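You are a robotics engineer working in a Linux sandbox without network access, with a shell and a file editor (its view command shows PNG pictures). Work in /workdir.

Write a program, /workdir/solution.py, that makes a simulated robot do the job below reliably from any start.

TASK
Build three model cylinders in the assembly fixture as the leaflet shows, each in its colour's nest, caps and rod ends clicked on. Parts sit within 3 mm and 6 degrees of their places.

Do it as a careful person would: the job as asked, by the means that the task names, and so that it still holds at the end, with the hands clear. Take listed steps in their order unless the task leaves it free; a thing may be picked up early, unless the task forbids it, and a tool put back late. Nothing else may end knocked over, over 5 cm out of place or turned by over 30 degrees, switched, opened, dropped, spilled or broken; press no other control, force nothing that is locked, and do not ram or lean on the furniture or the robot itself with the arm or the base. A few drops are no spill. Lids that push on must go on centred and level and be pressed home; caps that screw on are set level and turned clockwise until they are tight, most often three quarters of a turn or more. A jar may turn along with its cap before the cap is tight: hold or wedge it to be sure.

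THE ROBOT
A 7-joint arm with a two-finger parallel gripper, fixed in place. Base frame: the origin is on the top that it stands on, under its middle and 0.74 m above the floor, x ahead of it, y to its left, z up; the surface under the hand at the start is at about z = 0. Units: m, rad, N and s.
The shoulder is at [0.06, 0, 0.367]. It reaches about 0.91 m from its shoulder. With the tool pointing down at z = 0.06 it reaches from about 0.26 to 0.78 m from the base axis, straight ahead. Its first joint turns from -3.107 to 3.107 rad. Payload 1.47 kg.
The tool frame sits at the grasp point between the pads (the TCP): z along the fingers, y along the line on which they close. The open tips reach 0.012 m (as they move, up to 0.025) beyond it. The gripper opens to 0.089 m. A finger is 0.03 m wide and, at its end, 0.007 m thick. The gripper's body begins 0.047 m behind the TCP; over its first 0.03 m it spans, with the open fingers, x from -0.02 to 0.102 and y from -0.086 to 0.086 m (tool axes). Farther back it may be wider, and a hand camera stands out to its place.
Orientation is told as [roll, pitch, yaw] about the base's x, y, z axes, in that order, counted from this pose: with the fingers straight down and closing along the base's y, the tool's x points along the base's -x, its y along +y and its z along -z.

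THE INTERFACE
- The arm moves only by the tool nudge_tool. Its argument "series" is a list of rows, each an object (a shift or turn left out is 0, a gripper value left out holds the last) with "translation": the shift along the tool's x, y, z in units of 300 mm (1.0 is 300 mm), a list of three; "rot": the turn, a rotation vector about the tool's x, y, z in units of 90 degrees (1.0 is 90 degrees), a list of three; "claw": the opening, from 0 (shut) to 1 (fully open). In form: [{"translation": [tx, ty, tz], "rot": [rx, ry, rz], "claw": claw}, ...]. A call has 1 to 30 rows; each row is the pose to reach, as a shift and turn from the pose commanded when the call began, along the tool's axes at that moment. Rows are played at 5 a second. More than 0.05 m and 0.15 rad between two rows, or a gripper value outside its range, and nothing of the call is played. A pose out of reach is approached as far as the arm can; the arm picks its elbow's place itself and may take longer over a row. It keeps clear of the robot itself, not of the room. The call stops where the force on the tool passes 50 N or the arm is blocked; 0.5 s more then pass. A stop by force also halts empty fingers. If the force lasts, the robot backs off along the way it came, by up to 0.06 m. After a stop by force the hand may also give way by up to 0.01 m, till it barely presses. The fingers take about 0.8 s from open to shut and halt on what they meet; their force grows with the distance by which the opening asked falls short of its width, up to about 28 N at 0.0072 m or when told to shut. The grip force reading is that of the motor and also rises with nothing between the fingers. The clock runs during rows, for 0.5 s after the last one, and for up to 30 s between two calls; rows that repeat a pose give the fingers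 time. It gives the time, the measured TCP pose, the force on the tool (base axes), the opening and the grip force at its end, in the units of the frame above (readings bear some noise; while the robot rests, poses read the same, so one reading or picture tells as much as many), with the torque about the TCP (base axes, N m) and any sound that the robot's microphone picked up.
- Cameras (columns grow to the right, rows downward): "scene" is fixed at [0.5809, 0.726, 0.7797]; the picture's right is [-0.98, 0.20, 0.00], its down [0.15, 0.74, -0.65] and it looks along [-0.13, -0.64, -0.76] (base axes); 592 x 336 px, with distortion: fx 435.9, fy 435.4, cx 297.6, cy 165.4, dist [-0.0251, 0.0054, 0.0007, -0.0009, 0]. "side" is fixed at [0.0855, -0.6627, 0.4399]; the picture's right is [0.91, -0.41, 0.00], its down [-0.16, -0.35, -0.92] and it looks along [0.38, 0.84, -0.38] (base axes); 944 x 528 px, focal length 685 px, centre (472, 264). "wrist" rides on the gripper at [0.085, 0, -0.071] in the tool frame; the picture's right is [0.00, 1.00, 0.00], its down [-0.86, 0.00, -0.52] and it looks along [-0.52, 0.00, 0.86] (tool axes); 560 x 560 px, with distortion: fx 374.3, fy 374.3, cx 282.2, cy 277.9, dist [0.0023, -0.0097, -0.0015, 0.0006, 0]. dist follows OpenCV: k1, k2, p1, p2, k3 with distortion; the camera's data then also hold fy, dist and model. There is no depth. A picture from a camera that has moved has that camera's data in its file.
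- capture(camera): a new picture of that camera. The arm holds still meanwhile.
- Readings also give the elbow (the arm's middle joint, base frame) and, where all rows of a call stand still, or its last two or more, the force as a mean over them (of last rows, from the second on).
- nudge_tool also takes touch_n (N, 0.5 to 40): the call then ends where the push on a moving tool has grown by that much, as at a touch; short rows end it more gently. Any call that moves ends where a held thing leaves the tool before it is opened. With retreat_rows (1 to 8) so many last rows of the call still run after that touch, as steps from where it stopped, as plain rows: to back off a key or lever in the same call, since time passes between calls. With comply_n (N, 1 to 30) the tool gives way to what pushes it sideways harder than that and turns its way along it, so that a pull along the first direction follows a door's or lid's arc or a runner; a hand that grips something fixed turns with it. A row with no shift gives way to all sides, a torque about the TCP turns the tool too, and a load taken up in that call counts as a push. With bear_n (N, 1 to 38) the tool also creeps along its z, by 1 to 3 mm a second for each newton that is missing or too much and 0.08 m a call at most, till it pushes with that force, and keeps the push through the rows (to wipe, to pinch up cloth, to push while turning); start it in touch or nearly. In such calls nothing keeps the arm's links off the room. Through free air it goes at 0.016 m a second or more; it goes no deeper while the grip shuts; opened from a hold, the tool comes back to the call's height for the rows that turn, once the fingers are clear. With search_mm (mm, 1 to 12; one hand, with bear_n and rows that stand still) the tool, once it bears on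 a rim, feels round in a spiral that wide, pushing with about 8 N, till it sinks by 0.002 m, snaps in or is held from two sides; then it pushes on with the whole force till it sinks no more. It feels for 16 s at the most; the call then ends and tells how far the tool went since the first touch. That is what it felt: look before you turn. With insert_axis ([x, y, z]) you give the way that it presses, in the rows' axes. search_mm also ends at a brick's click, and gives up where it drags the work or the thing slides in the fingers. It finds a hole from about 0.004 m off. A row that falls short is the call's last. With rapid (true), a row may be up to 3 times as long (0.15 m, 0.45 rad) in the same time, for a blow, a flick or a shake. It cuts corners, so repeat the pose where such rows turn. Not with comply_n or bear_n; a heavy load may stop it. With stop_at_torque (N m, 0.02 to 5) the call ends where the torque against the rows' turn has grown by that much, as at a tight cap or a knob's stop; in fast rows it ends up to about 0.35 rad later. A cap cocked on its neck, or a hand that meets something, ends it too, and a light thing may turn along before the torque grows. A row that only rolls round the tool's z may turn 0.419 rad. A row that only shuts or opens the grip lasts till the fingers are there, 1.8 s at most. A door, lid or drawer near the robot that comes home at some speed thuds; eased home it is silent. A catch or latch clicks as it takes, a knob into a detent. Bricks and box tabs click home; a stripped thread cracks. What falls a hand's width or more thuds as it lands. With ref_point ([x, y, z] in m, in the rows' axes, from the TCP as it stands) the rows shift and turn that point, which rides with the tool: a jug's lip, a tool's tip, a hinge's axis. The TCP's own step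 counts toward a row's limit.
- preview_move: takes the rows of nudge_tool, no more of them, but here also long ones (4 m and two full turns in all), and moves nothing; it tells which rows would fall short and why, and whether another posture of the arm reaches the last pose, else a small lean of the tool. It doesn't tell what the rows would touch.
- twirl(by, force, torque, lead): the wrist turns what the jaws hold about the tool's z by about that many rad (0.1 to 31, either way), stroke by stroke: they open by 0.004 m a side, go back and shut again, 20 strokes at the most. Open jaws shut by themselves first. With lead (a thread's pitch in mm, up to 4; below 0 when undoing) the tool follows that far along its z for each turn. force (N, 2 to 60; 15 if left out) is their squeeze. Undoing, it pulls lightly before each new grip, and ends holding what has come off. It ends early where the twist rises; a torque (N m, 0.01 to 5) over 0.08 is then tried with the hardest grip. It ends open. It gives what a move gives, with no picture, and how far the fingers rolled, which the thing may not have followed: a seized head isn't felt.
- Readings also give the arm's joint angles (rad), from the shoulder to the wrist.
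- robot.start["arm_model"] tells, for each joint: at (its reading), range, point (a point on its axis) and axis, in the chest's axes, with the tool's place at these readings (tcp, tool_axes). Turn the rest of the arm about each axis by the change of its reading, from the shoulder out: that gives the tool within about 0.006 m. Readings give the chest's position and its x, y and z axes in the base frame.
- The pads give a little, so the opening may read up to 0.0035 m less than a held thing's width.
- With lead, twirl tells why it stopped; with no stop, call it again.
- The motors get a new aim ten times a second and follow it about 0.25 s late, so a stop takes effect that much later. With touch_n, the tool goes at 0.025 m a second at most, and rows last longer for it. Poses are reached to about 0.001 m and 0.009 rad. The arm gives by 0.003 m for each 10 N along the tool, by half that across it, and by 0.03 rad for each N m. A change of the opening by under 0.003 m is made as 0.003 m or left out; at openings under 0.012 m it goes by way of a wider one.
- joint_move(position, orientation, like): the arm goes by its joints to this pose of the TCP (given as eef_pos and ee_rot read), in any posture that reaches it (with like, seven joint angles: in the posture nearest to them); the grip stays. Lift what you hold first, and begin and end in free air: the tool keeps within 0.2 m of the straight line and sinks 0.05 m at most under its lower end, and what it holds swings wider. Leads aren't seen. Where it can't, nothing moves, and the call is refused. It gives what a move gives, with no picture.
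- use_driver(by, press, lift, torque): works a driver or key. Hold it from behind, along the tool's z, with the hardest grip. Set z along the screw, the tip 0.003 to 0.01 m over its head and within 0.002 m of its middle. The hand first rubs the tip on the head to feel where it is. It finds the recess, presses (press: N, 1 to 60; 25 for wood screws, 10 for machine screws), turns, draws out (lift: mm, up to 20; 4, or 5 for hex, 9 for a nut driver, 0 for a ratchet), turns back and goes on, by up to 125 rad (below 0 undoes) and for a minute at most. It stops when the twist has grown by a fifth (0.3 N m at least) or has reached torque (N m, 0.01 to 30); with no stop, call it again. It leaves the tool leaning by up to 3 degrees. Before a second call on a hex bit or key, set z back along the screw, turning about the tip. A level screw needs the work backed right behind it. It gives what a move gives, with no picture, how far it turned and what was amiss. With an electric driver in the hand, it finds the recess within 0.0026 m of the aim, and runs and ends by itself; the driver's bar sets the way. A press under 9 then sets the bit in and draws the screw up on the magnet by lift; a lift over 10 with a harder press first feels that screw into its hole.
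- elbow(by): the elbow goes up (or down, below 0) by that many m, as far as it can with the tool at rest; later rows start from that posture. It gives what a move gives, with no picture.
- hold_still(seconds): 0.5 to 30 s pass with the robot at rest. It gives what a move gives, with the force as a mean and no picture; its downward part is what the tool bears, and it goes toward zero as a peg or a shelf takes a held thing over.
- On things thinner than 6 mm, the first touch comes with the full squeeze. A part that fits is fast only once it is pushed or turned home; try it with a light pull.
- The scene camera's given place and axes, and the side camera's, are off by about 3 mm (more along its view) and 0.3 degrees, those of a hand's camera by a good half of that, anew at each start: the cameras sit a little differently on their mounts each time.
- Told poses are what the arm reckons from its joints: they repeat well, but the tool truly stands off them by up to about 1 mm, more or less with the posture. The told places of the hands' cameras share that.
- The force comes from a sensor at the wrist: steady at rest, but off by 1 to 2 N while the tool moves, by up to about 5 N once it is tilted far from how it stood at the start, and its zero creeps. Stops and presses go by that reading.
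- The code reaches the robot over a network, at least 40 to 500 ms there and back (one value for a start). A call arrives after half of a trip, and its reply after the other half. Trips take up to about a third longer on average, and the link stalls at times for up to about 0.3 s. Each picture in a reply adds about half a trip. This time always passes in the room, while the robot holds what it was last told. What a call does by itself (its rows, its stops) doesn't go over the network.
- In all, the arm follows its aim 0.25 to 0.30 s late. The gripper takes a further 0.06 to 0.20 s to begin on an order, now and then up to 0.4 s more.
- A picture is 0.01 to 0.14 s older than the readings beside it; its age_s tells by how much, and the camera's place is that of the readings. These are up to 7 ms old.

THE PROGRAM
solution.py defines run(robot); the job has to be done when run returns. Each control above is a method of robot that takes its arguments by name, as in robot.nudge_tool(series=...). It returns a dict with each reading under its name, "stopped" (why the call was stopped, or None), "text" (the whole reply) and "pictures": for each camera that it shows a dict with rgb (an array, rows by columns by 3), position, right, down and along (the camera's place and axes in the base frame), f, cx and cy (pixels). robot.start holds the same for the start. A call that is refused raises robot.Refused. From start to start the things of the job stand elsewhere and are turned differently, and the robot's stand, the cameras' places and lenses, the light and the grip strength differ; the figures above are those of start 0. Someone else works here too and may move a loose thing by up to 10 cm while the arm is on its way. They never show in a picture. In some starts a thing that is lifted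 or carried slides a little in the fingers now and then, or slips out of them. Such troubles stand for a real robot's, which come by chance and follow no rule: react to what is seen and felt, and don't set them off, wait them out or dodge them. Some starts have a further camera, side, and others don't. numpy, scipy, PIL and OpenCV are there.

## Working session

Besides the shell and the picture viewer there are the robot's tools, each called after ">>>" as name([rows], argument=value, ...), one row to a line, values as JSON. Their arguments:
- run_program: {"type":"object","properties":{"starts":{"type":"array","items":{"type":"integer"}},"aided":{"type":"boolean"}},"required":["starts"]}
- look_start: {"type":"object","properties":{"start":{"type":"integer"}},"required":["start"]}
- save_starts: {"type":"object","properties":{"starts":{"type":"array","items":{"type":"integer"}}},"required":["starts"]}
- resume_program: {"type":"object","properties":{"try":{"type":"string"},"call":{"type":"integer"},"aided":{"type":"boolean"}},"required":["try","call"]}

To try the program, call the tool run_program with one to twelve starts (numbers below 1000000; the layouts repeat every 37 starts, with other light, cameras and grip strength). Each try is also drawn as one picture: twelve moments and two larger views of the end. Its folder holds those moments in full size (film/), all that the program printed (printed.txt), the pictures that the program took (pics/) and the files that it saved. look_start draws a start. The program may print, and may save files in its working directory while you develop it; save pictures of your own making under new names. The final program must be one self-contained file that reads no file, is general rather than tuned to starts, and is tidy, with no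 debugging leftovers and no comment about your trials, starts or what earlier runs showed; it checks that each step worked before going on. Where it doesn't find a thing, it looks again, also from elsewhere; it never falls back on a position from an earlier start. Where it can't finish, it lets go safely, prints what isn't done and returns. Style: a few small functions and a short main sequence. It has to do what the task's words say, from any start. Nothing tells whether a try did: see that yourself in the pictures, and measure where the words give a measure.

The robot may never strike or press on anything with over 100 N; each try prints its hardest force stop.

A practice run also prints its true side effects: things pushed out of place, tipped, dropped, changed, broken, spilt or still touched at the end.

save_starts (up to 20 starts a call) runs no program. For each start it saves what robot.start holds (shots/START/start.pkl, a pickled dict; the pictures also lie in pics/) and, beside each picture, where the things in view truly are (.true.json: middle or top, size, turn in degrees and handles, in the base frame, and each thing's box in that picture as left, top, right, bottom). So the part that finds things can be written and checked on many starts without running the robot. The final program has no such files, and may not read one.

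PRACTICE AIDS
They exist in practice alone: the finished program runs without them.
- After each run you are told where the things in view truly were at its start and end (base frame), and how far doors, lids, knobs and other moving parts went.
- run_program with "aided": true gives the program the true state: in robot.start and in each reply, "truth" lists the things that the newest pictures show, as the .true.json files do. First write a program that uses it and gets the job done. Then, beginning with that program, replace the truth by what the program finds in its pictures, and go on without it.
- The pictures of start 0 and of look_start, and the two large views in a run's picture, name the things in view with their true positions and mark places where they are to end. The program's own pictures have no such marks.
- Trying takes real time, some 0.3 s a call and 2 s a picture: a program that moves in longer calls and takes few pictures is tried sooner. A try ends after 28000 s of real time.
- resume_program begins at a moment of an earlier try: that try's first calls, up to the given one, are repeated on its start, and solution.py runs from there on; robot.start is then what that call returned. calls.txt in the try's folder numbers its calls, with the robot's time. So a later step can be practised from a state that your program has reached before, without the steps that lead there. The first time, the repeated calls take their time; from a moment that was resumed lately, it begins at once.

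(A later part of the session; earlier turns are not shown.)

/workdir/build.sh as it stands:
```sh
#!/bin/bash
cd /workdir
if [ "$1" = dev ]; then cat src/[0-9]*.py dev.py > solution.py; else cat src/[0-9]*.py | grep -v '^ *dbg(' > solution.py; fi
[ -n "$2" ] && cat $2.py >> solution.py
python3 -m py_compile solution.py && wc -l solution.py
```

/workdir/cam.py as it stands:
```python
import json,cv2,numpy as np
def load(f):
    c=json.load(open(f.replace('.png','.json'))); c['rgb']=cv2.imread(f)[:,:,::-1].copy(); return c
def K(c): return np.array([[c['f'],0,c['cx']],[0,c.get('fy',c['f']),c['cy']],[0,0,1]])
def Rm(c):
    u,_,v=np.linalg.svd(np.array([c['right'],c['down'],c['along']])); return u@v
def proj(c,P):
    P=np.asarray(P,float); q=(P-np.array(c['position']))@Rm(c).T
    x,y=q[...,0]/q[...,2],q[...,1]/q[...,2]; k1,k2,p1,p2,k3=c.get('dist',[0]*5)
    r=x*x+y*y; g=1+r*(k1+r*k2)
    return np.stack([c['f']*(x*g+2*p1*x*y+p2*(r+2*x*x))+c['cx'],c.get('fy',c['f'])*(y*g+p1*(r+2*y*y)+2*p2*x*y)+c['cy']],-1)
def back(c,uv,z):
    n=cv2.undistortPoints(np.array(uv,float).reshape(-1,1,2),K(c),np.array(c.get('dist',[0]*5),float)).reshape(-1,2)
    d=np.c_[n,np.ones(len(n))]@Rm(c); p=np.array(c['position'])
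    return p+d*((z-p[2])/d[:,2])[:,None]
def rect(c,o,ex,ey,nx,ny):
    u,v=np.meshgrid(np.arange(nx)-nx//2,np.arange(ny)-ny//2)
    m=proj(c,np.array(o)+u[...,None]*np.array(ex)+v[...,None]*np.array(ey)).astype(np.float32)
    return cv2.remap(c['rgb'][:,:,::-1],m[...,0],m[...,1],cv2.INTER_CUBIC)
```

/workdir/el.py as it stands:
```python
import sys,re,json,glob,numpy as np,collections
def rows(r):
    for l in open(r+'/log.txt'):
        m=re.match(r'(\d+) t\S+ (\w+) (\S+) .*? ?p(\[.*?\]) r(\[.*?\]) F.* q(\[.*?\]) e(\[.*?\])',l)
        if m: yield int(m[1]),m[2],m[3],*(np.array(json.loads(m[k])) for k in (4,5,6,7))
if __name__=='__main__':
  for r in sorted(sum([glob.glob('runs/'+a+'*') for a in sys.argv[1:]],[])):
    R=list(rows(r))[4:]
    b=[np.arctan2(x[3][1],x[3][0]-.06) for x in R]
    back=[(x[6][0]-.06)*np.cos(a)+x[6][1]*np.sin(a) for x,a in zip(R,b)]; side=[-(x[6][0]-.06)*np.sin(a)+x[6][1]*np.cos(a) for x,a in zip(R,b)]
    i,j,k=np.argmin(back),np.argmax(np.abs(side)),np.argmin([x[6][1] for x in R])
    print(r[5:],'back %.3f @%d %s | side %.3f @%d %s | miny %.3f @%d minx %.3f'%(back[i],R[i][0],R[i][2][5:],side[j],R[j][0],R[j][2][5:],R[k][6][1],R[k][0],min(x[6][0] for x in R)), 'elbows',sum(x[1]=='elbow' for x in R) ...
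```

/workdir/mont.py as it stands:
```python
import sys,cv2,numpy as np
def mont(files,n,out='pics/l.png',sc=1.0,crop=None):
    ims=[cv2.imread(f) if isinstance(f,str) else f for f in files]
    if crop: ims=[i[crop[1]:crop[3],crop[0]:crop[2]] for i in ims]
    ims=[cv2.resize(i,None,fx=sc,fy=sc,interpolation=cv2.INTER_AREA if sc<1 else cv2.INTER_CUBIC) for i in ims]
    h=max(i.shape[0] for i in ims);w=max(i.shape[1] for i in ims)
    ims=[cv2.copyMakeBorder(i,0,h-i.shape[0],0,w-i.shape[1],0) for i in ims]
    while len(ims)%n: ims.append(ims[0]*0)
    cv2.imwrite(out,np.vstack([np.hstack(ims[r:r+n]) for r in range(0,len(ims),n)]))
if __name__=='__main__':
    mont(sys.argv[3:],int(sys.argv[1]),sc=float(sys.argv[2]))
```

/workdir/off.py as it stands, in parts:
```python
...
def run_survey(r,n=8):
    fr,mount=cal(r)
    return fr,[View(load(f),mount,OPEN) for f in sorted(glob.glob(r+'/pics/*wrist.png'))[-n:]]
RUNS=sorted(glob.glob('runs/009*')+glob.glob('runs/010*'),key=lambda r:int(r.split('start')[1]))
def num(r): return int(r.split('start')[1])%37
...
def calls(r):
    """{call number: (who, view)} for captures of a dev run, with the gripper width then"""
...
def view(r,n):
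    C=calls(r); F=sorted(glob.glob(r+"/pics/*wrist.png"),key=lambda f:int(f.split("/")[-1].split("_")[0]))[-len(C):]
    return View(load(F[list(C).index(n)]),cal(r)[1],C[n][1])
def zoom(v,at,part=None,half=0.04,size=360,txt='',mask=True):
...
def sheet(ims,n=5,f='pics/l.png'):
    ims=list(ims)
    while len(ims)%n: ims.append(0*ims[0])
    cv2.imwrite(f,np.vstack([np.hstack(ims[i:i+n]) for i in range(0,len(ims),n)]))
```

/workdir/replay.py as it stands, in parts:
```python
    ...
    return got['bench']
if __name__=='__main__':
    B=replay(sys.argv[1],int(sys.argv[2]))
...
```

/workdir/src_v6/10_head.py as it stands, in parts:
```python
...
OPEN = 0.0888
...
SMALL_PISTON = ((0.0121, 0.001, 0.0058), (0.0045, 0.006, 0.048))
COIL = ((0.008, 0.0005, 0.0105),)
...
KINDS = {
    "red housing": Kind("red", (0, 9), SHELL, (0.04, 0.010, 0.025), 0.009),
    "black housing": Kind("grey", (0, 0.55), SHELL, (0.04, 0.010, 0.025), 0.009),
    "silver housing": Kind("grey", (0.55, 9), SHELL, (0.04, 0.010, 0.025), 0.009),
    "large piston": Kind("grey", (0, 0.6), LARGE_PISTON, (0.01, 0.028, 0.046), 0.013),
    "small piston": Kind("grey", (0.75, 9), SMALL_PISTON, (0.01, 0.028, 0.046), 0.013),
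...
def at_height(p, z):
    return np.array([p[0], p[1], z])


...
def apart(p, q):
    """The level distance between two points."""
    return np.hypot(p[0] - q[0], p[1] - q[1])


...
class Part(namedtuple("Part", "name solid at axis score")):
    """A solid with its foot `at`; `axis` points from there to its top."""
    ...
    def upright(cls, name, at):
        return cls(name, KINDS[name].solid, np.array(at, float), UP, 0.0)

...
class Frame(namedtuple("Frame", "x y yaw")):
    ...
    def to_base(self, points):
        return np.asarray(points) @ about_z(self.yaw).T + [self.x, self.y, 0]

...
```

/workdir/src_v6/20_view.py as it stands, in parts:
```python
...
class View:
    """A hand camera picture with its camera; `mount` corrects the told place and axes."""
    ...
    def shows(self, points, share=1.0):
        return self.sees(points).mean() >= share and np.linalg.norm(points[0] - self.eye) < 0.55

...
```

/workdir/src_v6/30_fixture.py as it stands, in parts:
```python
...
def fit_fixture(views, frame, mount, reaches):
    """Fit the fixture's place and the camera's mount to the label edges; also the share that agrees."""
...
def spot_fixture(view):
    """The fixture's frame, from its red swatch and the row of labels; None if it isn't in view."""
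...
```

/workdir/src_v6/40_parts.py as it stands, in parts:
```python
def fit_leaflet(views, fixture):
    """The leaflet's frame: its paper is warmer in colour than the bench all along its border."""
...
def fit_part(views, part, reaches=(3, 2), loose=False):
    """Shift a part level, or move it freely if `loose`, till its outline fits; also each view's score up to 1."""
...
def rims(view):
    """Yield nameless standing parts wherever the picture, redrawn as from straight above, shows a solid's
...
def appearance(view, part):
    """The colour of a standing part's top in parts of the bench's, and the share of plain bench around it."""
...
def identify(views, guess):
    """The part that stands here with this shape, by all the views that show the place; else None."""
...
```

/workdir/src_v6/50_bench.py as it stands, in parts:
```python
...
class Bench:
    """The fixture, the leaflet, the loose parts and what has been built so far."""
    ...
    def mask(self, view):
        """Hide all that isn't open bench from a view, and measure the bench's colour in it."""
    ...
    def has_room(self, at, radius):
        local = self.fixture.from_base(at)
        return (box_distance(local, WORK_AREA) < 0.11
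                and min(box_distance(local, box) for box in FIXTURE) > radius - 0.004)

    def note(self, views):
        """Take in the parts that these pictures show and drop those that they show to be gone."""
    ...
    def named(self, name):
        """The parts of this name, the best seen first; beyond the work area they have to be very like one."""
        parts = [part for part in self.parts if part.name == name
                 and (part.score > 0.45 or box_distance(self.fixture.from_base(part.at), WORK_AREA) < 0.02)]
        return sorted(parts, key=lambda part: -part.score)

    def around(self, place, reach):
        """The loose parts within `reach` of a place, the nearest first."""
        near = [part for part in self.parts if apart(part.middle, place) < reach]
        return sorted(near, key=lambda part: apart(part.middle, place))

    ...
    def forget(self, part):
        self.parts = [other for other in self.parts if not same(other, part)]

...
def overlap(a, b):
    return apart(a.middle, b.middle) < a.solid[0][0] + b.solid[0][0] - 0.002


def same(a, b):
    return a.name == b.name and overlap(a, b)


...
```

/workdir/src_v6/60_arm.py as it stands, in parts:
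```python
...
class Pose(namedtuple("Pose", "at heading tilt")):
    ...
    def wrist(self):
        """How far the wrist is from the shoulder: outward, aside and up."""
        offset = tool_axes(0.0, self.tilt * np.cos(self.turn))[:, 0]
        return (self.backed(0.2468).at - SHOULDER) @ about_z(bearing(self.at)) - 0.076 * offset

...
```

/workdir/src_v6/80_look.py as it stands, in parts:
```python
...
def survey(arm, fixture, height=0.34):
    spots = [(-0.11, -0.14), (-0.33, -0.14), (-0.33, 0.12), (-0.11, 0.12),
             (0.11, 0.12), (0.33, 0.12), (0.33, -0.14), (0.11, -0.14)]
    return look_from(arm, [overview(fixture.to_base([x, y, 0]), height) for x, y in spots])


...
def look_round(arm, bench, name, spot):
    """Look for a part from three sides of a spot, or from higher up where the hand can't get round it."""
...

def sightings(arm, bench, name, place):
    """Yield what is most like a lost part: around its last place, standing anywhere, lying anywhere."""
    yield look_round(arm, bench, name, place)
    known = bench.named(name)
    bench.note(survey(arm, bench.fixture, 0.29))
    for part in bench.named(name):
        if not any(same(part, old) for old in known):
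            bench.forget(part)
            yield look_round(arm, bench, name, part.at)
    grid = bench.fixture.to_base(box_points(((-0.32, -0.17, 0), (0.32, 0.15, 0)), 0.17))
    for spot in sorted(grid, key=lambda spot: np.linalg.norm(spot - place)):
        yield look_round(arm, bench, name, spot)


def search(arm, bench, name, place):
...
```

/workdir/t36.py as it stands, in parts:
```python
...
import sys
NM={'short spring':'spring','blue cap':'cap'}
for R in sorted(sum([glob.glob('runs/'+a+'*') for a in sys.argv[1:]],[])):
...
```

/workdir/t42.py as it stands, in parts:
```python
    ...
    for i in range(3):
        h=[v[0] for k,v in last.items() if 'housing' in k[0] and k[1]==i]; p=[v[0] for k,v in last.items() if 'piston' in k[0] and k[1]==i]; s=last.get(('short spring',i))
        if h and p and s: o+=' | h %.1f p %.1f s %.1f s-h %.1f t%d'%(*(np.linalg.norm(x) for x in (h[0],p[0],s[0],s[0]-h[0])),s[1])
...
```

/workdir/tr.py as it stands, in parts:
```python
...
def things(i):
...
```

```bash
cd /workdir && cat tr.py; cat > t47.py <<'E'
"""initial survey of final-build runs (no log) against truth"""
from off import *
import sys
NM={'short spring':'spring','blue cap':'cap'}
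def bearings(R):
    F=sorted(glob.glob(R+"/pics/*wrist.png"),key=lambda f:int(f.split("/")[-1].split("_")[0]))[1:]
    for i,f in enumerate(F):
        fr=spot_fixture(View(load(f),np.zeros(6),OPEN))
        if fr: break
    fr,mount,ag=fit_fixture([View(load(f),np.zeros(6),OPEN) for f in F[i+1:i+8]],fr,np.zeros(6),(9,5,3,2))
    return fr,mount,F[i+8:]
if __name__=='__main__':
  for R in sorted(sum([glob.glob('runs/'+a+'*') for a in sys.argv[1:]],[])):
    fr,mount,F=bearings(R); V=[View(load(f),mount,OPEN) for f in F[:8]]
    B=Bench(fr); B.leaflet=fit_leaflet(V,fr); B.note(V)
    T=[t for t in things(num(R)) if t['name'] not in('leaflet',) and NM.get(t['name'],t['name']) in KINDS]
    out=[]
    for t in T:
        nm=NM.get(t['name'],t['name']); c=np.array(t['centre']); m=[p for p in B.parts if p.name==nm and np.linalg.norm((p.at-c)[:2])<0.004]
        if not m or m[0].score<0.4:
            g=Part.upright(nm,at_height(c,0)); vs=[v for v in V if v.shows(g.points,.7)]
            if not vs: out.append((nm,c[:2].tolist(),'unseen')); continue
            p,f=fit_part(vs,g); ap=[appearance(v,p) for v in vs]
            out.append((nm,c[:2].tolist(),m and round(float(m[0].score),2),'views',[V.index(v) for v in vs],'fits',f.round(2).tolist(),'plain',[round(float(a[1]),2) for a in ap],'shade',[round(float(a[0][1]),2) for a in ap]))
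    extra=[(p.name,p.at[:2].round(3).tolist(),round(float(p.score),2)) for p in B.parts if not any(NM.get(t['name'],t['name'])==p.name and np.linalg.norm((p.at-t['centre'])[:2])<.004 for t in T)]
    print(R[5:],len(T),len(B.parts),out,'EXTRA' if extra else '',extra, 'leaflet',np.round(B.leaflet.to_base([0,0.095,0]),3), round(np.degrees(B.leaflet.yaw)))
E
OMP_NUM_THREADS=1 python3 t47.py 040
```

```text
import json,pickle,numpy as np
def things(i):
    T={}
    for c in ('scene','wrist','side'):
        try:
            for t in json.load(open(f'shots/{i}/pics/000_{c}.true.json'))['things']:
                T[(t['name'],tuple(t['centre']))]=t
        except FileNotFoundError: pass
    return list(T.values())
040_start20 15 16 [] EXTRA [('spring', [-0.006, -0.252], 0.28)] leaflet [ 0.416 -0.558  0.   ] 179
040_start21 15 16 [('small piston', [0.793, 0.271], [], 'views', [2], 'fits', [0.45], 'plain', [0.99], 'shade', [0.93])] EXTRA [('spring', [0.797, 0.262], 0.33), ('large piston', [0.095, -0.252], 0.26)] leaflet [ 0.693 -0.136  0.   ] 225
040_start22 15 15 []  [] leaflet [ 0.725 -0.025  0.   ] 225
040_start23 15 15 []  [] leaflet [ 0.694 -0.027  0.   ] 222
040_start24 15 15 []  [] leaflet [ 0.684 -0.136  0.   ] 223
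040_start25 15 16 [] EXTRA [('large piston', [-0.111, -0.197], 0.29)] leaflet [ 0.417 -0.532  0.   ] 180
```

```bash
cd /workdir && cat > t48.py <<'E'
from t47 import *
R='runs/040_start21'; fr,mount,F=bearings(R); ims=[]
g=Part.upright('small piston',[0.793,0.271,0])
for f in F[:60]:
    v=View(load(f),mount,OPEN)
    if v.shows(g.points,.7):
        p,fit=fit_part([v],g)
        gs=[(x.solid[0][0],(x.at-g.at)[:2].round(4).tolist()) for x in rims(v) if apart(x.at,g.at)<0.012]
        print(f,round(np.linalg.norm(v.eye-g.at),2),fit,gs,identify([v],g) and identify([v],g).score)
        ims+= [zoom(v,g.middle,None,half=0.05,size=300,txt=f[-14:-10]),zoom(v,g.middle,p,half=0.05,size=300)]
sheet(ims[:16],4)
E
OMP_NUM_THREADS=1 python3 t48.py
```

```text
runs/040_start21/pics/031_wrist.png 0.36 [0.44869555] [(0.008, [0.0084, -0.006]), (0.008, [0.0066, -0.007]), (0.008, [0.0047, -0.008]), (0.008, [0.0022, 0.0073]), (0.008, [0.0005, 0.0061]), (0.008, [-0.0013, 0.0049]), (0.0164, [0.0004, -0.001]), (0.009, [0.0031, -0.0059]), (0.009, [-0.0027, 0.0039]), (0.0121, [-0.0007, -0.0011]), (0.0198, [-0.0061, -0.0003]), (0.02, [-0.0014, 0.0018])] 0.37821295914817377
runs/040_start21/pics/049_wrist.png 0.31 [0.448151] [(0.008, [0.0082, -0.0008]), (0.008, [0.0063, -0.0019]), (0.008, [0.0045, -0.0031]), (0.008, [0.0011, 0.0063]), (0.008, [-0.0006, 0.005]), (0.008, [-0.0023, 0.0037]), (0.0164, [-0.0007, -0.002]), (0.009, [0.0029, -0.0066]), (0.009, [-0.0029, 0.0034]), (0.0121, [0.0001, -0.0012])] 0.37775394662626
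runs/040_start21/pics/160_wrist.png 0.31 [0.48247129] [(0.008, [0.0102, -0.0062]), (0.008, [0.0083, -0.0073]), (0.008, [0.0064, -0.0083]), (0.008, [0.0014, 0.0061]), (0.008, [-0.0003, 0.0048]), (0.008, [-0.002, 0.0035]), (0.0164, [0.0005, -0.0022]), (0.009, [0.0032, -0.0068]), (0.009, [-0.0027, 0.0032]), (0.0121, [0.0004, -0.0022])] 0.41010059860190035
runs/040_start21/pics/232_wrist.png 0.36 [0.60841612] [(0.008, [0.0059, 0.01]), (0.008, [0.0024, 0.0018]), (0.008, [-0.0011, -0.0063]), (0.0164, [-0.0028, -0.0058]), (0.0121, [-0.0019, -0.0035])] 0.49991524574378304
```

View /workdir/pics/l.png

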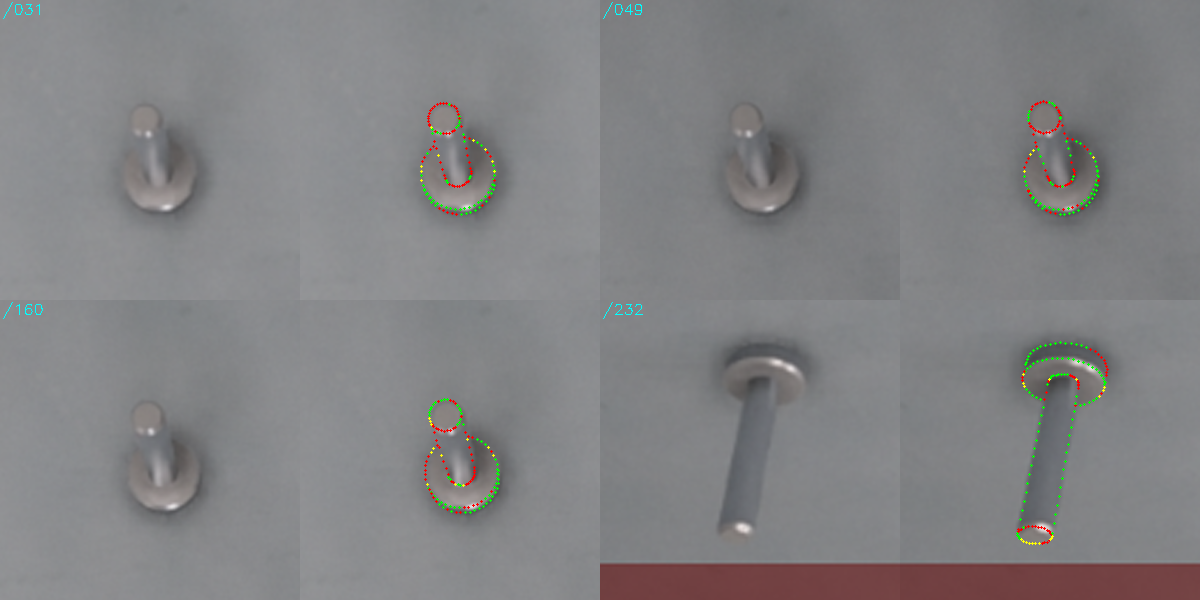

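```bash
cd /workdir && cat > t49.py <<'E'
from t47 import *
R='runs/040_start21'; fr,mount,F=bearings(R)
g=Part.upright('small piston',[0.793,0.271,0])
for FF in (F[:8],F[8:16],[f for f in F if 155<=int(f[-13:-10])<=171]):
    V=[View(load(f),mount,OPEN) for f in FF]
    B=Bench(fr); B.leaflet=fit_leaflet(V,fr)
    for v in V: B.mask(v)
    for v in V:
        for x in rims(v):
            if apart(x.at,g.at)<0.012 and x.solid in (SMALL_PISTON,COIL):
                a=identify([v],x); b=a and identify(V,a)
                p,fit=fit_part([v],x)
                if a or x.solid==SMALL_PISTON: print(x.solid[0][0],(p.at-g.at)[:2].round(4),fit.round(2),appearance(v,p),a and (a.name,round(a.score,2)),b and (b.name,round(b.score,2)))
    print()
E
OMP_NUM_THREADS=1 python3 t49.py
```

```text
0.0121 [-0.0028  0.001 ] [0.39] (array([0.91708773, 0.8940993 , 0.87285477], dtype=float32), np.float64(1.0)) None None
0.008 [ 0.0077 -0.006 ] [0.38] (array([0.8500589 , 0.83815455, 0.8375088 ], dtype=float32), np.float64(0.9333333333333333)) ('spring', np.float64(0.3)) ('spring', np.float64(0.31))
0.008 [ 0.0057 -0.0077] [0.37] (array([0.83686906, 0.83454037, 0.8327591 ], dtype=float32), np.float64(0.9416666666666667)) ('spring', np.float64(0.3)) ('spring', np.float64(0.3))
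0.008 [ 0.0038 -0.0088] [0.46] (array([0.8216748 , 0.81538826, 0.8156137 ], dtype=float32), np.float64(0.9416666666666667)) ('spring', np.float64(0.36)) ('spring', np.float64(0.33))
0.0121 [-0.     -0.0007] [0.43] (array([0.9683669 , 0.9334304 , 0.92839587], dtype=float32), np.float64(0.9916666666666667)) ('small piston', np.float64(0.37)) ('small piston', np.float64(0.32))

0.008 [0.0067 0.    ] [0.45] (array([0.91271704, 0.9173274 , 0.92463523], dtype=float32), np.float64(0.95)) ('spring', np.float64(0.36)) ('spring', np.float64(0.34))
0.008 [ 0.0048 -0.002 ] [0.4] (array([0.8460487 , 0.85298306, 0.8797461 ], dtype=float32), np.float64(0.9333333333333333)) ('spring', np.float64(0.32)) ('spring', np.float64(0.33))
0.008 [ 0.0052 -0.0033] [0.47] (array([0.85457647, 0.8490282 , 0.8443022 ], dtype=float32), np.float64(0.95)) ('spring', np.float64(0.38)) ('spring', np.float64(0.39))
0.0121 [-0.0004 -0.0019] [0.5] (array([0.95928544, 0.9361889 , 0.92560273], dtype=float32), np.float64(0.9666666666666667)) ('small piston', np.float64(0.41)) ('small piston', np.float64(0.42))

0.0121 [ 0.     -0.0017] [0.44] (array([0.9649942 , 0.9286231 , 0.92092305], dtype=float32), np.float64(0.9833333333333333)) ('small piston', np.float64(0.37)) ('small piston', np.float64(0.34))
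```

```bash
cd /workdir && cat > t50.py <<'E'
"""margins between the true hypothesis and rival ones at true parts, in first surveys"""
from t47 import *
import pickle
from multiprocessing import Pool
def one(R):
    try:
        if cal(R): fr,mount=cal(R); C=calls(R); V=[view(R,k) for k in [k for k in C if 'survey' in C[k][0]][:8]]
        else: fr,mount,F=bearings(R); V=[View(load(f),mount,OPEN) for f in F[:8]]
        if len(V)<8: return []
        B=Bench(fr); B.leaflet=fit_leaflet(V,fr)
        for v in V: B.mask(v)
        G=[identify([v],g) for v in V for g in rims(v) if B.has_room(g.at,g.solid[0][0])]
        P=list(filter(None,(identify(V,g) for g in G if g)))
        out=[]
        for t in things(num(R)):
            nm=NM.get(t['name'],t['name'])
            if nm not in KINDS: continue
            g=Part.upright(nm,at_height(t['centre'],0))
            own=max([p.score for p in P if p.name==nm and apart(p.at,g.at)<0.004],default=0)
            riv=max([(p.score,p.name) for p in P if p.name!=nm and overlap(p,g)],default=(0,''))
            out.append((R[5:],nm,float(own),float(riv[0]),riv[1]))
        return out
    except Exception as e: print(R,repr(e)); return []
if __name__=='__main__':
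    RS=sorted(sum([glob.glob('runs/'+a+'*') for a in sys.argv[1:]],[]))
    with Pool(2) as p: D=sum(p.map(one,RS),[])
    pickle.dump(D,open('/tmp/margins.pkl','wb')); print(len(RS),len(D))
    for nm in KINDS:
        d=[x for x in D if x[1]==nm]
        print(nm,len(d),'own',np.percentile([x[2] for x in d],[0,5,50]).round(2),[(x[0],round(x[2],2),round(x[3],2),x[4]) for x in sorted(d,key=lambda x:x[2]-x[3])[:5]])
E
ls runs | cut -c1-3 | uniq -c | tail -14; time OMP_NUM_THREADS=1 timeout 560 python3 t50.py 032 033 034 035 036 037 040
```

```text
      4 027
      2 028
      1 029
      9 030
      2 031
     12 032
      4 033
      1 034
      1 035
      1 036
     12 037
      1 038
      2 039
      6 040
runs/034_start0 UnboundLocalError("cannot access local variable 'i' where it is not associated with a value")
37 510
red housing 34 own [0.74 0.8  0.88] [('032_start41', 0.74, 0.0, ''), ('037_start76', 0.78, 0.0, ''), ('037_start84', 0.8, 0.0, ''), ('037_start89', 0.8, 0.0, ''), ('037_start74', 0.8, 0.0, '')]
black housing 34 own [0.56 0.59 0.71] [('037_start91', 0.56, 0.0, ''), ('040_start21', 0.59, 0.0, ''), ('037_start85', 0.59, 0.0, ''), ('033_start11', 0.6, 0.0, ''), ('040_start22', 0.62, 0.0, '')]
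silver housing 34 own [0.55 0.56 0.69] [('032_start42', 0.65, 0.34, 'small piston'), ('033_start5', 0.66, 0.34, 'small piston'), ('032_start40', 0.59, 0.26, 'spring'), ('037_start82', 0.67, 0.25, 'spring'), ('040_start23', 0.71, 0.26, 'small piston')]
large piston 68 own [0.57 0.58 0.68] [('040_start25', 0.63, 0.42, 'black housing'), ('032_start54', 0.61, 0.38, 'black housing'), ('032_start46', 0.65, 0.41, 'black housing'), ('032_start51', 0.62, 0.37, 'black housing'), ('032_start46', 0.61, 0.36, 'black housing')]
small piston 34 own [0.27 0.37 0.67] [('040_start21', 0.32, 0.33, 'spring'), ('032_start47', 0.27, 0.25, 'spring'), ('037_start91', 0.57, 0.37, 'spring'), ('037_start86', 0.64, 0.41, 'spring'), ('032_start40', 0.56, 0.31, 'spring')]
spring 102 own [0.43 0.53 0.63] [('032_start55', 0.43, 0.34, 'small piston'), ('032_start38', 0.58, 0.45, 'small piston'), ('037_start92', 0.47, 0.34, 'small piston'), ('032_start42', 0.62, 0.47, 'small piston'), ('032_start40', 0.56, 0.38, 'small piston')]
cap 102 own [0.76 0.81 0.9 ] [('037_start74', 0.76, 0.0, ''), ('032_start45', 0.77, 0.0, ''), ('032_start47', 0.79, 0.0, ''), ('032_start47', 0.8, 0.0, ''), ('032_start43', 0.8, 0.0, '')]
rod end 102 own [0.64 0.75 0.86] [('033_start4', 0.64, 0.0, ''), ('032_start40', 0.69, 0.0, ''), ('037_start91', 0.72, 0.0, ''), ('040_start24', 0.73, 0.0, ''), ('032_start41', 0.74, 0.0, '')]
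real	1m50.771s
user	3m33.609s
sys	0m3.360s
```

```bash
cd /workdir && cat > t51.py <<'E'
"""what a final-build run did, from where its pictures were taken: S survey, R look_round (3 views), p close look, n nest check"""
import json,glob,sys,numpy as np
for R in sorted(sum([glob.glob('runs/'+a+'*') for a in sys.argv[1:]],[])):
    fs=sorted(glob.glob(R+'/pics/*wrist.json'),key=lambda f:int(f.split('/')[-1].split('_')[0]))[1:]
    caps=[l.split() for l in open(R+'/calls.txt') if 'capture' in l]
    D=[json.load(open(f)) for f in fs]; P=np.array([d['position'] for d in D]); A=np.array([d['along'] for d in D]); G=(P-A*P[:,2:]/A[:,2:])[:,:2]
    t=[float(c[1]) for c in caps]; i=0; out=[]
    while i<len(D):
        if i+8<=len(D) and (np.ptp(P[i:i+8,2])<0.006) and P[i,2]>0.28: out.append('S@%d'%t[i]); i+=8
        elif i+3<=len(D) and ((abs(P[i:i+3,2]-0.191)<0.003).all() and np.ptp(G[i:i+3],axis=0).max()<0.006 or np.ptp(P[i:i+3,2])<0.004 and 0.25<P[i,2]<0.27):
            out.append('R@%d#%s(%.2f,%.2f)'%(t[i],fs[i].split('/')[-1][:3],*G[i+1])); i+=3
        else: out.append('.'); i+=1
    print(R[5:],''.join(o if o=='.' else ' '+o+' ' for o in out))
E
python3 t51.py 040
```

```text
040_start20 ........ S@35 ............... R@208#142(0.68,-0.21) ...... R@294#189(0.70,-0.15) ...............................
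040_start21 ........ S@29  S@53 ............. R@191#144(0.47,0.09)  S@217  R@244#175(0.47,0.10)  R@267#185(0.58,-0.02)  R@291#196(0.35,-0.02)  R@314#205(0.58,0.21)  R@339#216(0.35,0.21)  R@361#225(0.69,0.10)  R@385#235(0.47,-0.13)  R@409#245(0.14,0.04)  R@430#253(0.47,0.32)  R@459#264(0.63,0.29) .. R@501#283(0.67,0.23) .. R@549#306(0.47,0.15) .......... R@642#361(0.13,-0.01) .. R@679#383(0.33,0.09) ........ R@772#431(0.58,0.31) ........... R@900#503(0.28,-0.25) ............
040_start22 ........ S@32 ..... R@116#085(0.67,0.25) ........ R@224#150(0.67,0.25) .......................................
040_start23 . R@8#006(0.39,0.16) .... S@33 ..... R@129#087(0.60,0.37) ..... R@239#140(0.53,0.44) ..... R@323#182(0.59,0.39) ...................................... R@802#430(0.35,0.03) ...
040_start24 ........ S@34 ............................................... R@586#358(0.29,0.16) ...
040_start25 .......... S@47 ................................... R@427#263(0.00,-0.16) ........ R@559#338(0.16,-0.26) .........
```

```bash
cd /workdir && python3 - <<'E'
p='src/80_look.py'; s=open(p).read()
old=s[s.index('def sightings'):s.index('    grid = bench.fixture')]
new='''def sightings(arm, bench, name, place):
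    """Yield what is most like a lost part: around its last place, standing anywhere, mistaken, lying anywhere."""
    yield look_round(arm, bench, name, place)
    known = bench.named(name)
    bench.note(survey(arm, bench.fixture, 0.29))
    for part in bench.named(name):
        if not any(same(part, old) for old in known):
            bench.forget(part)
            yield look_round(arm, bench, name, part.at)
    for part in bench.half_seen():
        bench.forget(part)
        yield look_round(arm, bench, name, part.at)
        bench.parts.append(part)
'''
s=s.replace(old,new); open(p,'w').write(s)
p='src/50_bench.py'; s=open(p).read()
s=s.replace('''    def around(self, place, reach):''','''    def half_seen(self):
        """The parts that may have been taken for what they aren't, the worst seen first."""
        parts = [part for name in KINDS for part in self.named(name) if part.score < 0.5]
        return sorted(parts, key=lambda part: part.score)

    def around(self, place, reach):''')
open(p,'w').write(s)
E
./build.sh dev
```

```text
1394 solution.py
```

>>> run_program(starts=[21,58,47], aided=true)

```text
start 21: the program ran to its end; ended at 643 s after 359 calls; force stops 0; side effects: none; picture: runs/042_start21/film.png
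truly, at the start (base frame, m): red housing middle [0.422, 0.141, 0.013], turned -29.0 degrees; large piston middle [0.639, 0.154, 0.024], turned 146.0 degrees; short spring middle [0.643, 0.354, 0.006], turned 94.0 degrees; black housing middle [0.572, 0.503, 0.013], turned 158.0 degrees; small piston middle [0.793, 0.271, 0.024], turned 124.0 degrees; short spring middle [0.403, -0.234, 0.006], turned 14.0 degrees; silver housing middle [0.609, 0.076, 0.013], turned -140.0 degrees; large piston middle [0.563, 0.289, 0.024], turned -158.0 degrees; short spring middle [0.249, -0.023, 0.006], turned 87.0 degrees; blue cap middle [0.572, -0.021, 0.006], turned 31.0 degrees; rod end middle [0.419, 0.29, 0.009], turned 118.0 degrees; blue cap middle [0.451, -0.029, 0.006], turned 119.0 degrees; rod end middle [0.499, 0.025, 0.009], turned -69.0 degrees; blue cap middle [0.287, -0.247, 0.006], turned -103.0 degrees; rod end middle [0.309, 0.201, 0.009], turned -97.0 degrees; leaflet middle [0.697, -0.131, 0.133], turned -135.0 degrees
truly, at the end (base frame, m): red housing middle [0.528, 0.143, 0.022], turned -30.0 degrees; large piston middle [0.422, 0.036, 0.037], turned 86.0 degrees; short spring middle [0.421, 0.037, 0.025], turned 30.0 degrees; black housing middle [0.475, 0.09, 0.022], turned 68.0 degrees; small piston middle [0.475, 0.089, 0.037], turned 54.0 degrees; short spring middle [0.475, 0.089, 0.025], turned 4.0 degrees; silver housing middle [0.422, 0.037, 0.022], turned 167.0 degrees; large piston middle [0.528, 0.143, 0.037], turned 125.0 degrees; short spring middle [0.529, 0.142, 0.025], turned 53.0 degrees; blue cap middle [0.528, 0.143, 0.037], turned -13.0 degrees; rod end middle [0.422, 0.036, 0.061], turned 35.0 degrees; blue cap middle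 [0.475, 0.09, 0.037], turned 111.0 degrees; rod end middle [0.528, 0.143, 0.062], turned -69.0 degrees; blue cap middle [0.422, 0.037, 0.037], turned -104.0 degrees; rod end middle [0.475, 0.089, 0.061], turned -179.0 degrees; leaflet middle [0.697, -0.131, 0.133], turned -135.0 degrees
All three cylinders are built.

start 58: the program ran to its end; ended at 872 s after 407 calls; force stops 0; side effects: none; picture: runs/042_start58/film.png
truly, at the start (base frame, m): red housing middle [0.422, 0.141, 0.013], turned -29.0 degrees; large piston middle [0.639, 0.154, 0.024], turned 146.0 degrees; black housing middle [0.572, 0.503, 0.013], turned 158.0 degrees; small piston middle [0.793, 0.271, 0.024], turned 124.0 degrees; short spring middle [0.403, -0.234, 0.006], turned 14.0 degrees; silver housing middle [0.609, 0.076, 0.013], turned -140.0 degrees; large piston middle [0.563, 0.289, 0.024], turned -158.0 degrees; short spring middle [0.249, -0.023, 0.006], turned 87.0 degrees; blue cap middle [0.572, -0.021, 0.006], turned 31.0 degrees; rod end middle [0.419, 0.29, 0.009], turned 118.0 degrees; blue cap middle [0.451, -0.029, 0.006], turned 119.0 degrees; rod end middle [0.499, 0.025, 0.009], turned -69.0 degrees; blue cap middle [0.287, -0.247, 0.006], turned -103.0 degrees; rod end middle [0.309, 0.201, 0.009], turned -97.0 degrees
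truly, at the end (base frame, m): red housing middle [0.529, 0.143, 0.022], turned -23.0 degrees; large piston middle [0.423, 0.037, 0.037], turned 85.0 degrees; black housing middle [0.475, 0.09, 0.022], turned 68.0 degrees; small piston middle [0.475, 0.09, 0.037], turned 55.0 degrees; silver housing middle [0.422, 0.037, 0.022], turned 171.0 degrees; large piston middle [0.529, 0.143, 0.037], turned 134.0 degrees; blue cap middle [0.475, 0.09, 0.038], turned -13.0 degrees; rod end middle [0.423, 0.037, 0.061], turned 36.0 degrees; blue cap middle [0.422, 0.037, 0.037], turned 111.0 degrees; rod end middle [0.529, 0.143, 0.061], turned -68.0 degrees; blue cap middle [0.529, 0.143, 0.037], turned -96.0 degrees; rod end middle [0.475, 0.09, 0.061], turned -178.0 degrees; leaflet middle [0.697, -0.131, 0.133], turned -135.0 degrees
All three cylinders are built.

start 47: the program ran to its end; ended at 640 s after 350 calls; force stops 0; side effects: none; picture: runs/042_start47/film.png
truly, at the start (base frame, m): red housing middle [0.672, 0.099, 0.013], turned 159.0 degrees; large piston middle [0.614, 0.45, 0.024], turned -30.0 degrees; short spring middle [0.331, -0.119, 0.006], turned -107.0 degrees; black housing middle [0.729, 0.238, 0.013], turned -1.0 degrees; small piston middle [0.871, 0.22, 0.024], turned -36.0 degrees; short spring middle [0.671, 0.281, 0.006], turned 174.0 degrees; silver housing middle [0.554, 0.335, 0.013], turned 63.0 degrees; large piston middle [0.523, 0.403, 0.024], turned 124.0 degrees; short spring middle [0.545, 0.016, 0.006], turned -89.0 degrees; blue cap middle [0.351, 0.227, 0.006], turned -97.0 degrees; rod end middle [0.423, 0.197, 0.009], turned -94.0 degrees; blue cap middle [0.457, -0.05, 0.006], turned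 -85.0 degrees; rod end middle [0.293, 0.034, 0.009], turned 41.0 degrees; blue cap middle [0.418, -0.121, 0.006], turned -177.0 degrees; rod end middle [0.5, 0.04, 0.009], turned 14.0 degrees; leaflet middle [0.732, -0.096, 0.133], turned -135.0 degrees
truly, at the end (base frame, m): red housing middle [0.564, 0.178, 0.022], turned 107.0 degrees; large piston middle [0.564, 0.179, 0.037], turned -110.0 degrees; short spring middle [0.564, 0.178, 0.025], turned -121.0 degrees; black housing middle [0.511, 0.125, 0.022], turned -67.0 degrees; small piston middle [0.511, 0.126, 0.037], turned -100.0 degrees; short spring middle [0.512, 0.126, 0.025], turned 96.0 degrees; silver housing middle [0.458, 0.072, 0.022], turned -19.0 degrees; large piston middle [0.458, 0.072, 0.037], turned 45.0 degrees; short spring middle [0.459, 0.072, 0.025], turned -129.0 degrees; blue cap middle [0.458, 0.072, 0.037], turned 179.0 degrees; rod end middle [0.564, 0.179, 0.061], turned -169.0 degrees; blue cap middle [0.511, 0.125, 0.037], turned -122.0 degrees; rod end middle [0.458, 0.073, 0.062], turned -12.0 degrees; blue cap middle [0.564, 0.178, 0.037], turned 162.0 degrees; rod end middle [0.511, 0.126, 0.061], turned 13.0 degrees; leaflet middle [0.732, -0.096, 0.133], turned -135.0 degrees
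All three cylinders are built.
```

```bash
cd /workdir && for s in 21 58 47; do echo == $s; python3 ev.py 042_start$s | cut -c1-200; done; grep -l "leant\|REFUSED\|CRASH" runs/042*/log.txt; python3 el.py 042; cat > mistake.py <<'E'
_gb = get_bearings
def get_bearings(arm):
    bench, colours = _gb(arm)
    bench.parts = [Part.upright("spring", p.at + [0.004, -0.008, 0])._replace(score=0.44) if p.name == "small piston" else p for p in bench.parts]
    return bench, colours
E
./build.sh dev mistake
```

```text
== 21
   106 rest tilt 0.45
   119 found [([0.6749,0.2302,0.024],0,0.46)] true [([0.675,0.231,0.024],0)] next []
   160 rest tilt -0.3
   174 found [([0.3494,-0.0393,0.0052],0,0.4)] true [([0.35,-0.038,0.006],0)] next []
   196 refit [0.4014, -0.2349, 0.0] 0.4289
== 58
   58 rest tilt 0.25
   74 found [([0.5325,0.4577,0.0125],0,0.53)] true [([0.532,0.458,0.013],0)] next []
   109 found [([0.5625,0.042,0.0125],0,0.58)] true [([0.562,0.042,0.013],0)] next [(180, 0.47)]
   150 rest tilt 0.45
   164 found [([0.6745,0.2315,0.024],0,0.44)] true [([0.674,0.232,0.024],0)] next []
   225 rest tilt -0.3
   239 found [([0.3478,-0.0376,0.0052],0,0.39)] true [([0.347,-0.038,0.006],0)] next []
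== 47
   104 seated True 0.5343
   106 seated True 0.5021
   111 refit [0.8721, 0.2204, 0.0] 0.4939
   115 rest tilt 0.85
   131 found [([0.6957,0.1404,0.024],0,0.47)] true [([0.695,0.14,0.024],0)] next []
   145 seated True 0.4973
042_start21 back -0.075 @33 look_from<survey | side 0.058 @249 carry<insert | miny -0.108 @265 minx -0.024 elbows 0
042_start47 back -0.076 @34 look_from<survey | side 0.086 @223 carry<insert | miny -0.055 @172 minx -0.017 elbows 0
042_start58 back -0.075 @33 look_from<survey | side 0.076 @249 carry<insert | miny -0.111 @276 minx -0.023 elbows 0
1399 solution.py
```

>>> run_program(starts=[21], aided=true)

```text
start 21: the program ran to its end; ended at 910 s after 474 calls; force stops 0; side effects: none; picture: runs/043_start21/film.png
truly, at the start (base frame, m): red housing middle [0.422, 0.141, 0.013], turned -29.0 degrees; large piston middle [0.639, 0.154, 0.024], turned 146.0 degrees; short spring middle [0.643, 0.354, 0.006], turned 94.0 degrees; black housing middle [0.572, 0.503, 0.013], turned 158.0 degrees; small piston middle [0.793, 0.271, 0.024], turned 124.0 degrees; short spring middle [0.403, -0.234, 0.006], turned 14.0 degrees; silver housing middle [0.609, 0.076, 0.013], turned -140.0 degrees; large piston middle [0.563, 0.289, 0.024], turned -158.0 degrees; short spring middle [0.249, -0.023, 0.006], turned 87.0 degrees; blue cap middle [0.572, -0.021, 0.006], turned 31.0 degrees; rod end middle [0.419, 0.29, 0.009], turned 118.0 degrees; blue cap middle [0.451, -0.029, 0.006], turned 119.0 degrees; rod end middle [0.499, 0.025, 0.009], turned -69.0 degrees; blue cap middle [0.287, -0.247, 0.006], turned -103.0 degrees; rod end middle [0.309, 0.201, 0.009], turned -97.0 degrees; leaflet middle [0.697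, -0.131, 0.133], turned -135.0 degrees
truly, at the end (base frame, m): red housing middle [0.528, 0.143, 0.022], turned -27.0 degrees; large piston middle [0.422, 0.036, 0.037], turned 103.0 degrees; short spring middle [0.423, 0.035, 0.025], turned 37.0 degrees; black housing middle [0.476, 0.09, 0.022], turned 67.0 degrees; small piston middle [0.477, 0.09, 0.037], turned 55.0 degrees; short spring middle [0.476, 0.09, 0.025], turned 5.0 degrees; silver housing middle [0.422, 0.036, 0.022], turned -180.0 degrees; large piston middle [0.528, 0.142, 0.037], turned 129.0 degrees; short spring middle [0.528, 0.141, 0.025], turned 55.0 degrees; blue cap middle [0.528, 0.143, 0.037], turned -14.0 degrees; rod end middle [0.422, 0.036, 0.061], turned 35.0 degrees; blue cap middle [0.476, 0.09, 0.037], turned 112.0 degrees; rod end middle [0.528, 0.143, 0.062], turned -69.0 degrees; blue cap middle [0.422, 0.036, 0.037], turned -130.0 degrees; rod end middle [0.477, 0.09, 0.061], turned -177.0 degrees; leaflet middle [0.697, -0.131, 0.133], turned -135.0 degrees
All three cylinders are built.
```

```bash
cd /workdir && python3 ev.py 043_start21 | cut -c1-200; grep "SEARCH\|sighting" runs/043_start21/log.txt | cut -c1-200
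```

```text
   59 rest tilt 0.25
   74 found [([0.5332,0.4566,0.0125],0,0.52)] true [([0.533,0.458,0.013],0)] next []
   133 found [([0.4666,0.0871,0.0342],111,0.15)] true [([0.793,0.271,0.024],0)] next [(118, 0.14)]
   158 found [([0.7921,0.2678,0.024],0,0.28)] true [([0.793,0.271,0.024],0)] next [(25, 0.19)]
   167 found [([0.4657,0.0878,0.0349],110,0.16)] true [([0.793,0.271,0.024],0)] next [(62, 0.13)]
   177 found [([0.5356,0.0676,0.0501],49,0.12)] true [([0.793,0.271,0.024],0)] next [(152, 0.1)]
   185 rest tilt 0.45
   198 found [([0.6747,0.2304,0.024],0,0.46)] true [([0.675,0.231,0.024],0)] next []
   240 rest tilt -0.3
   254 found [([0.3468,-0.0385,0.0052],0,0.42)] true [([0.347,-0.038,0.006],0)] next []
   320 found [([0.5715,-0.021,0.0055],0,0.52)] true [([0.572,-0.02,0.006],0)] next []
   376 found [([0.4209,-0.0856,0.0055],0,0.56)] true [([0.422,-0.085,0.006],0)] next []
67 capture #22 look<look_round<sightings {'camera': 'wrist'} taken
70 capture #23 look<look_round<sightings {'camera': 'wrist'} taken
74 capture #24 look<look_round<sightings {'camera': 'wrist'} taken
## SEARCH black housing [0.5329, 0.4565, 0.0]
## sighting [0.5332, 0.4566, 0.0125] [0.0, 0.0, 1.0] 0.5166
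127 capture #35 look<look_round<sightings {'camera': 'wrist'} taken
130 capture #36 look<look_round<sightings {'camera': 'wrist'} taken
133 capture #37 look<look_round<sightings {'camera': 'wrist'} taken
## SEARCH small piston [0.4754, 0.0889, 0.0]
## sighting [0.4666, 0.0871, 0.0342] [-0.9155, -0.1933, -0.3529] 0.15
154 capture #46 look<look_round<sightings {'camera': 'wrist'} taken
156 capture #47 look<look_round<sightings {'camera': 'wrist'} taken
158 capture #48 look<look_round<sightings {'camera': 'wrist'} taken
## SEARCH small piston [0.7964, 0.2613, 0.0]
## sighting [0.7921, 0.2678, 0.024] [0.0, 0.0, 1.0] 0.2758
161 capture #49 look<look_round<sightings {'camera': 'wrist'} taken
164 capture #50 look<look_round<sightings {'camera': 'wrist'} taken
167 capture #51 look<look_round<sightings {'camera': 'wrist'} taken
## SEARCH small piston [0.4684, 0.096, 0.0]
## sighting [0.4657, 0.0878, 0.0349] [-0.91, -0.2234, -0.3492] 0.1558
170 capture #52 look<look_round<sightings {'camera': 'wrist'} taken
173 capture #53 look<look_round<sightings {'camera': 'wrist'} taken
177 capture #54 look<look_round<sightings {'camera': 'wrist'} taken
## SEARCH small piston [0.5812, -0.0174, 0.0]
## sighting [0.5356, 0.0676, 0.0501] [-0.546, 0.5255, 0.6525] 0.1182
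192 capture #57 look<look_round<sightings {'camera': 'wrist'} taken
195 capture #58 look<look_round<sightings {'camera': 'wrist'} taken
198 capture #59 look<look_round<sightings {'camera': 'wrist'} taken
## SEARCH small piston [0.6737, 0.2298, 0.0]
## sighting [0.6747, 0.2304, 0.024] [0.0, 0.0, 1.0] 0.462
248 capture #70 look<look_round<sightings {'camera': 'wrist'} taken
251 capture #71 look<look_round<sightings {'camera': 'wrist'} taken
254 capture #72 look<look_round<sightings {'camera': 'wrist'} taken
## SEARCH spring [0.3478, -0.0381, 0.0]
## sighting [0.3468, -0.0385, 0.0052] [0.0, 0.0, 1.0] 0.4165
313 capture #84 look<look_round<sightings {'camera': 'wrist'} taken
316 capture #85 look<look_round<sightings {'camera': 'wrist'} taken
320 capture #86 look<look_round<sightings {'camera': 'wrist'} taken
## SEARCH cap [0.5723, 0.0182, 0.0]
## sighting [0.5715, -0.021, 0.0055] [0.0, 0.0, 1.0] 0.5209
370 capture #95 look<look_round<sightings {'camera': 'wrist'} taken
373 capture #96 look<look_round<sightings {'camera': 'wrist'} taken
376 capture #97 look<look_round<sightings {'camera': 'wrist'} taken
## SEARCH cap [0.4253, -0.0842, 0.0]
## sighting [0.4209, -0.0856, 0.0055] [0.0, 0.0, 1.0] 0.5632
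```

```bash
cd /workdir && ./build.sh dev
```

```text
1394 solution.py
```

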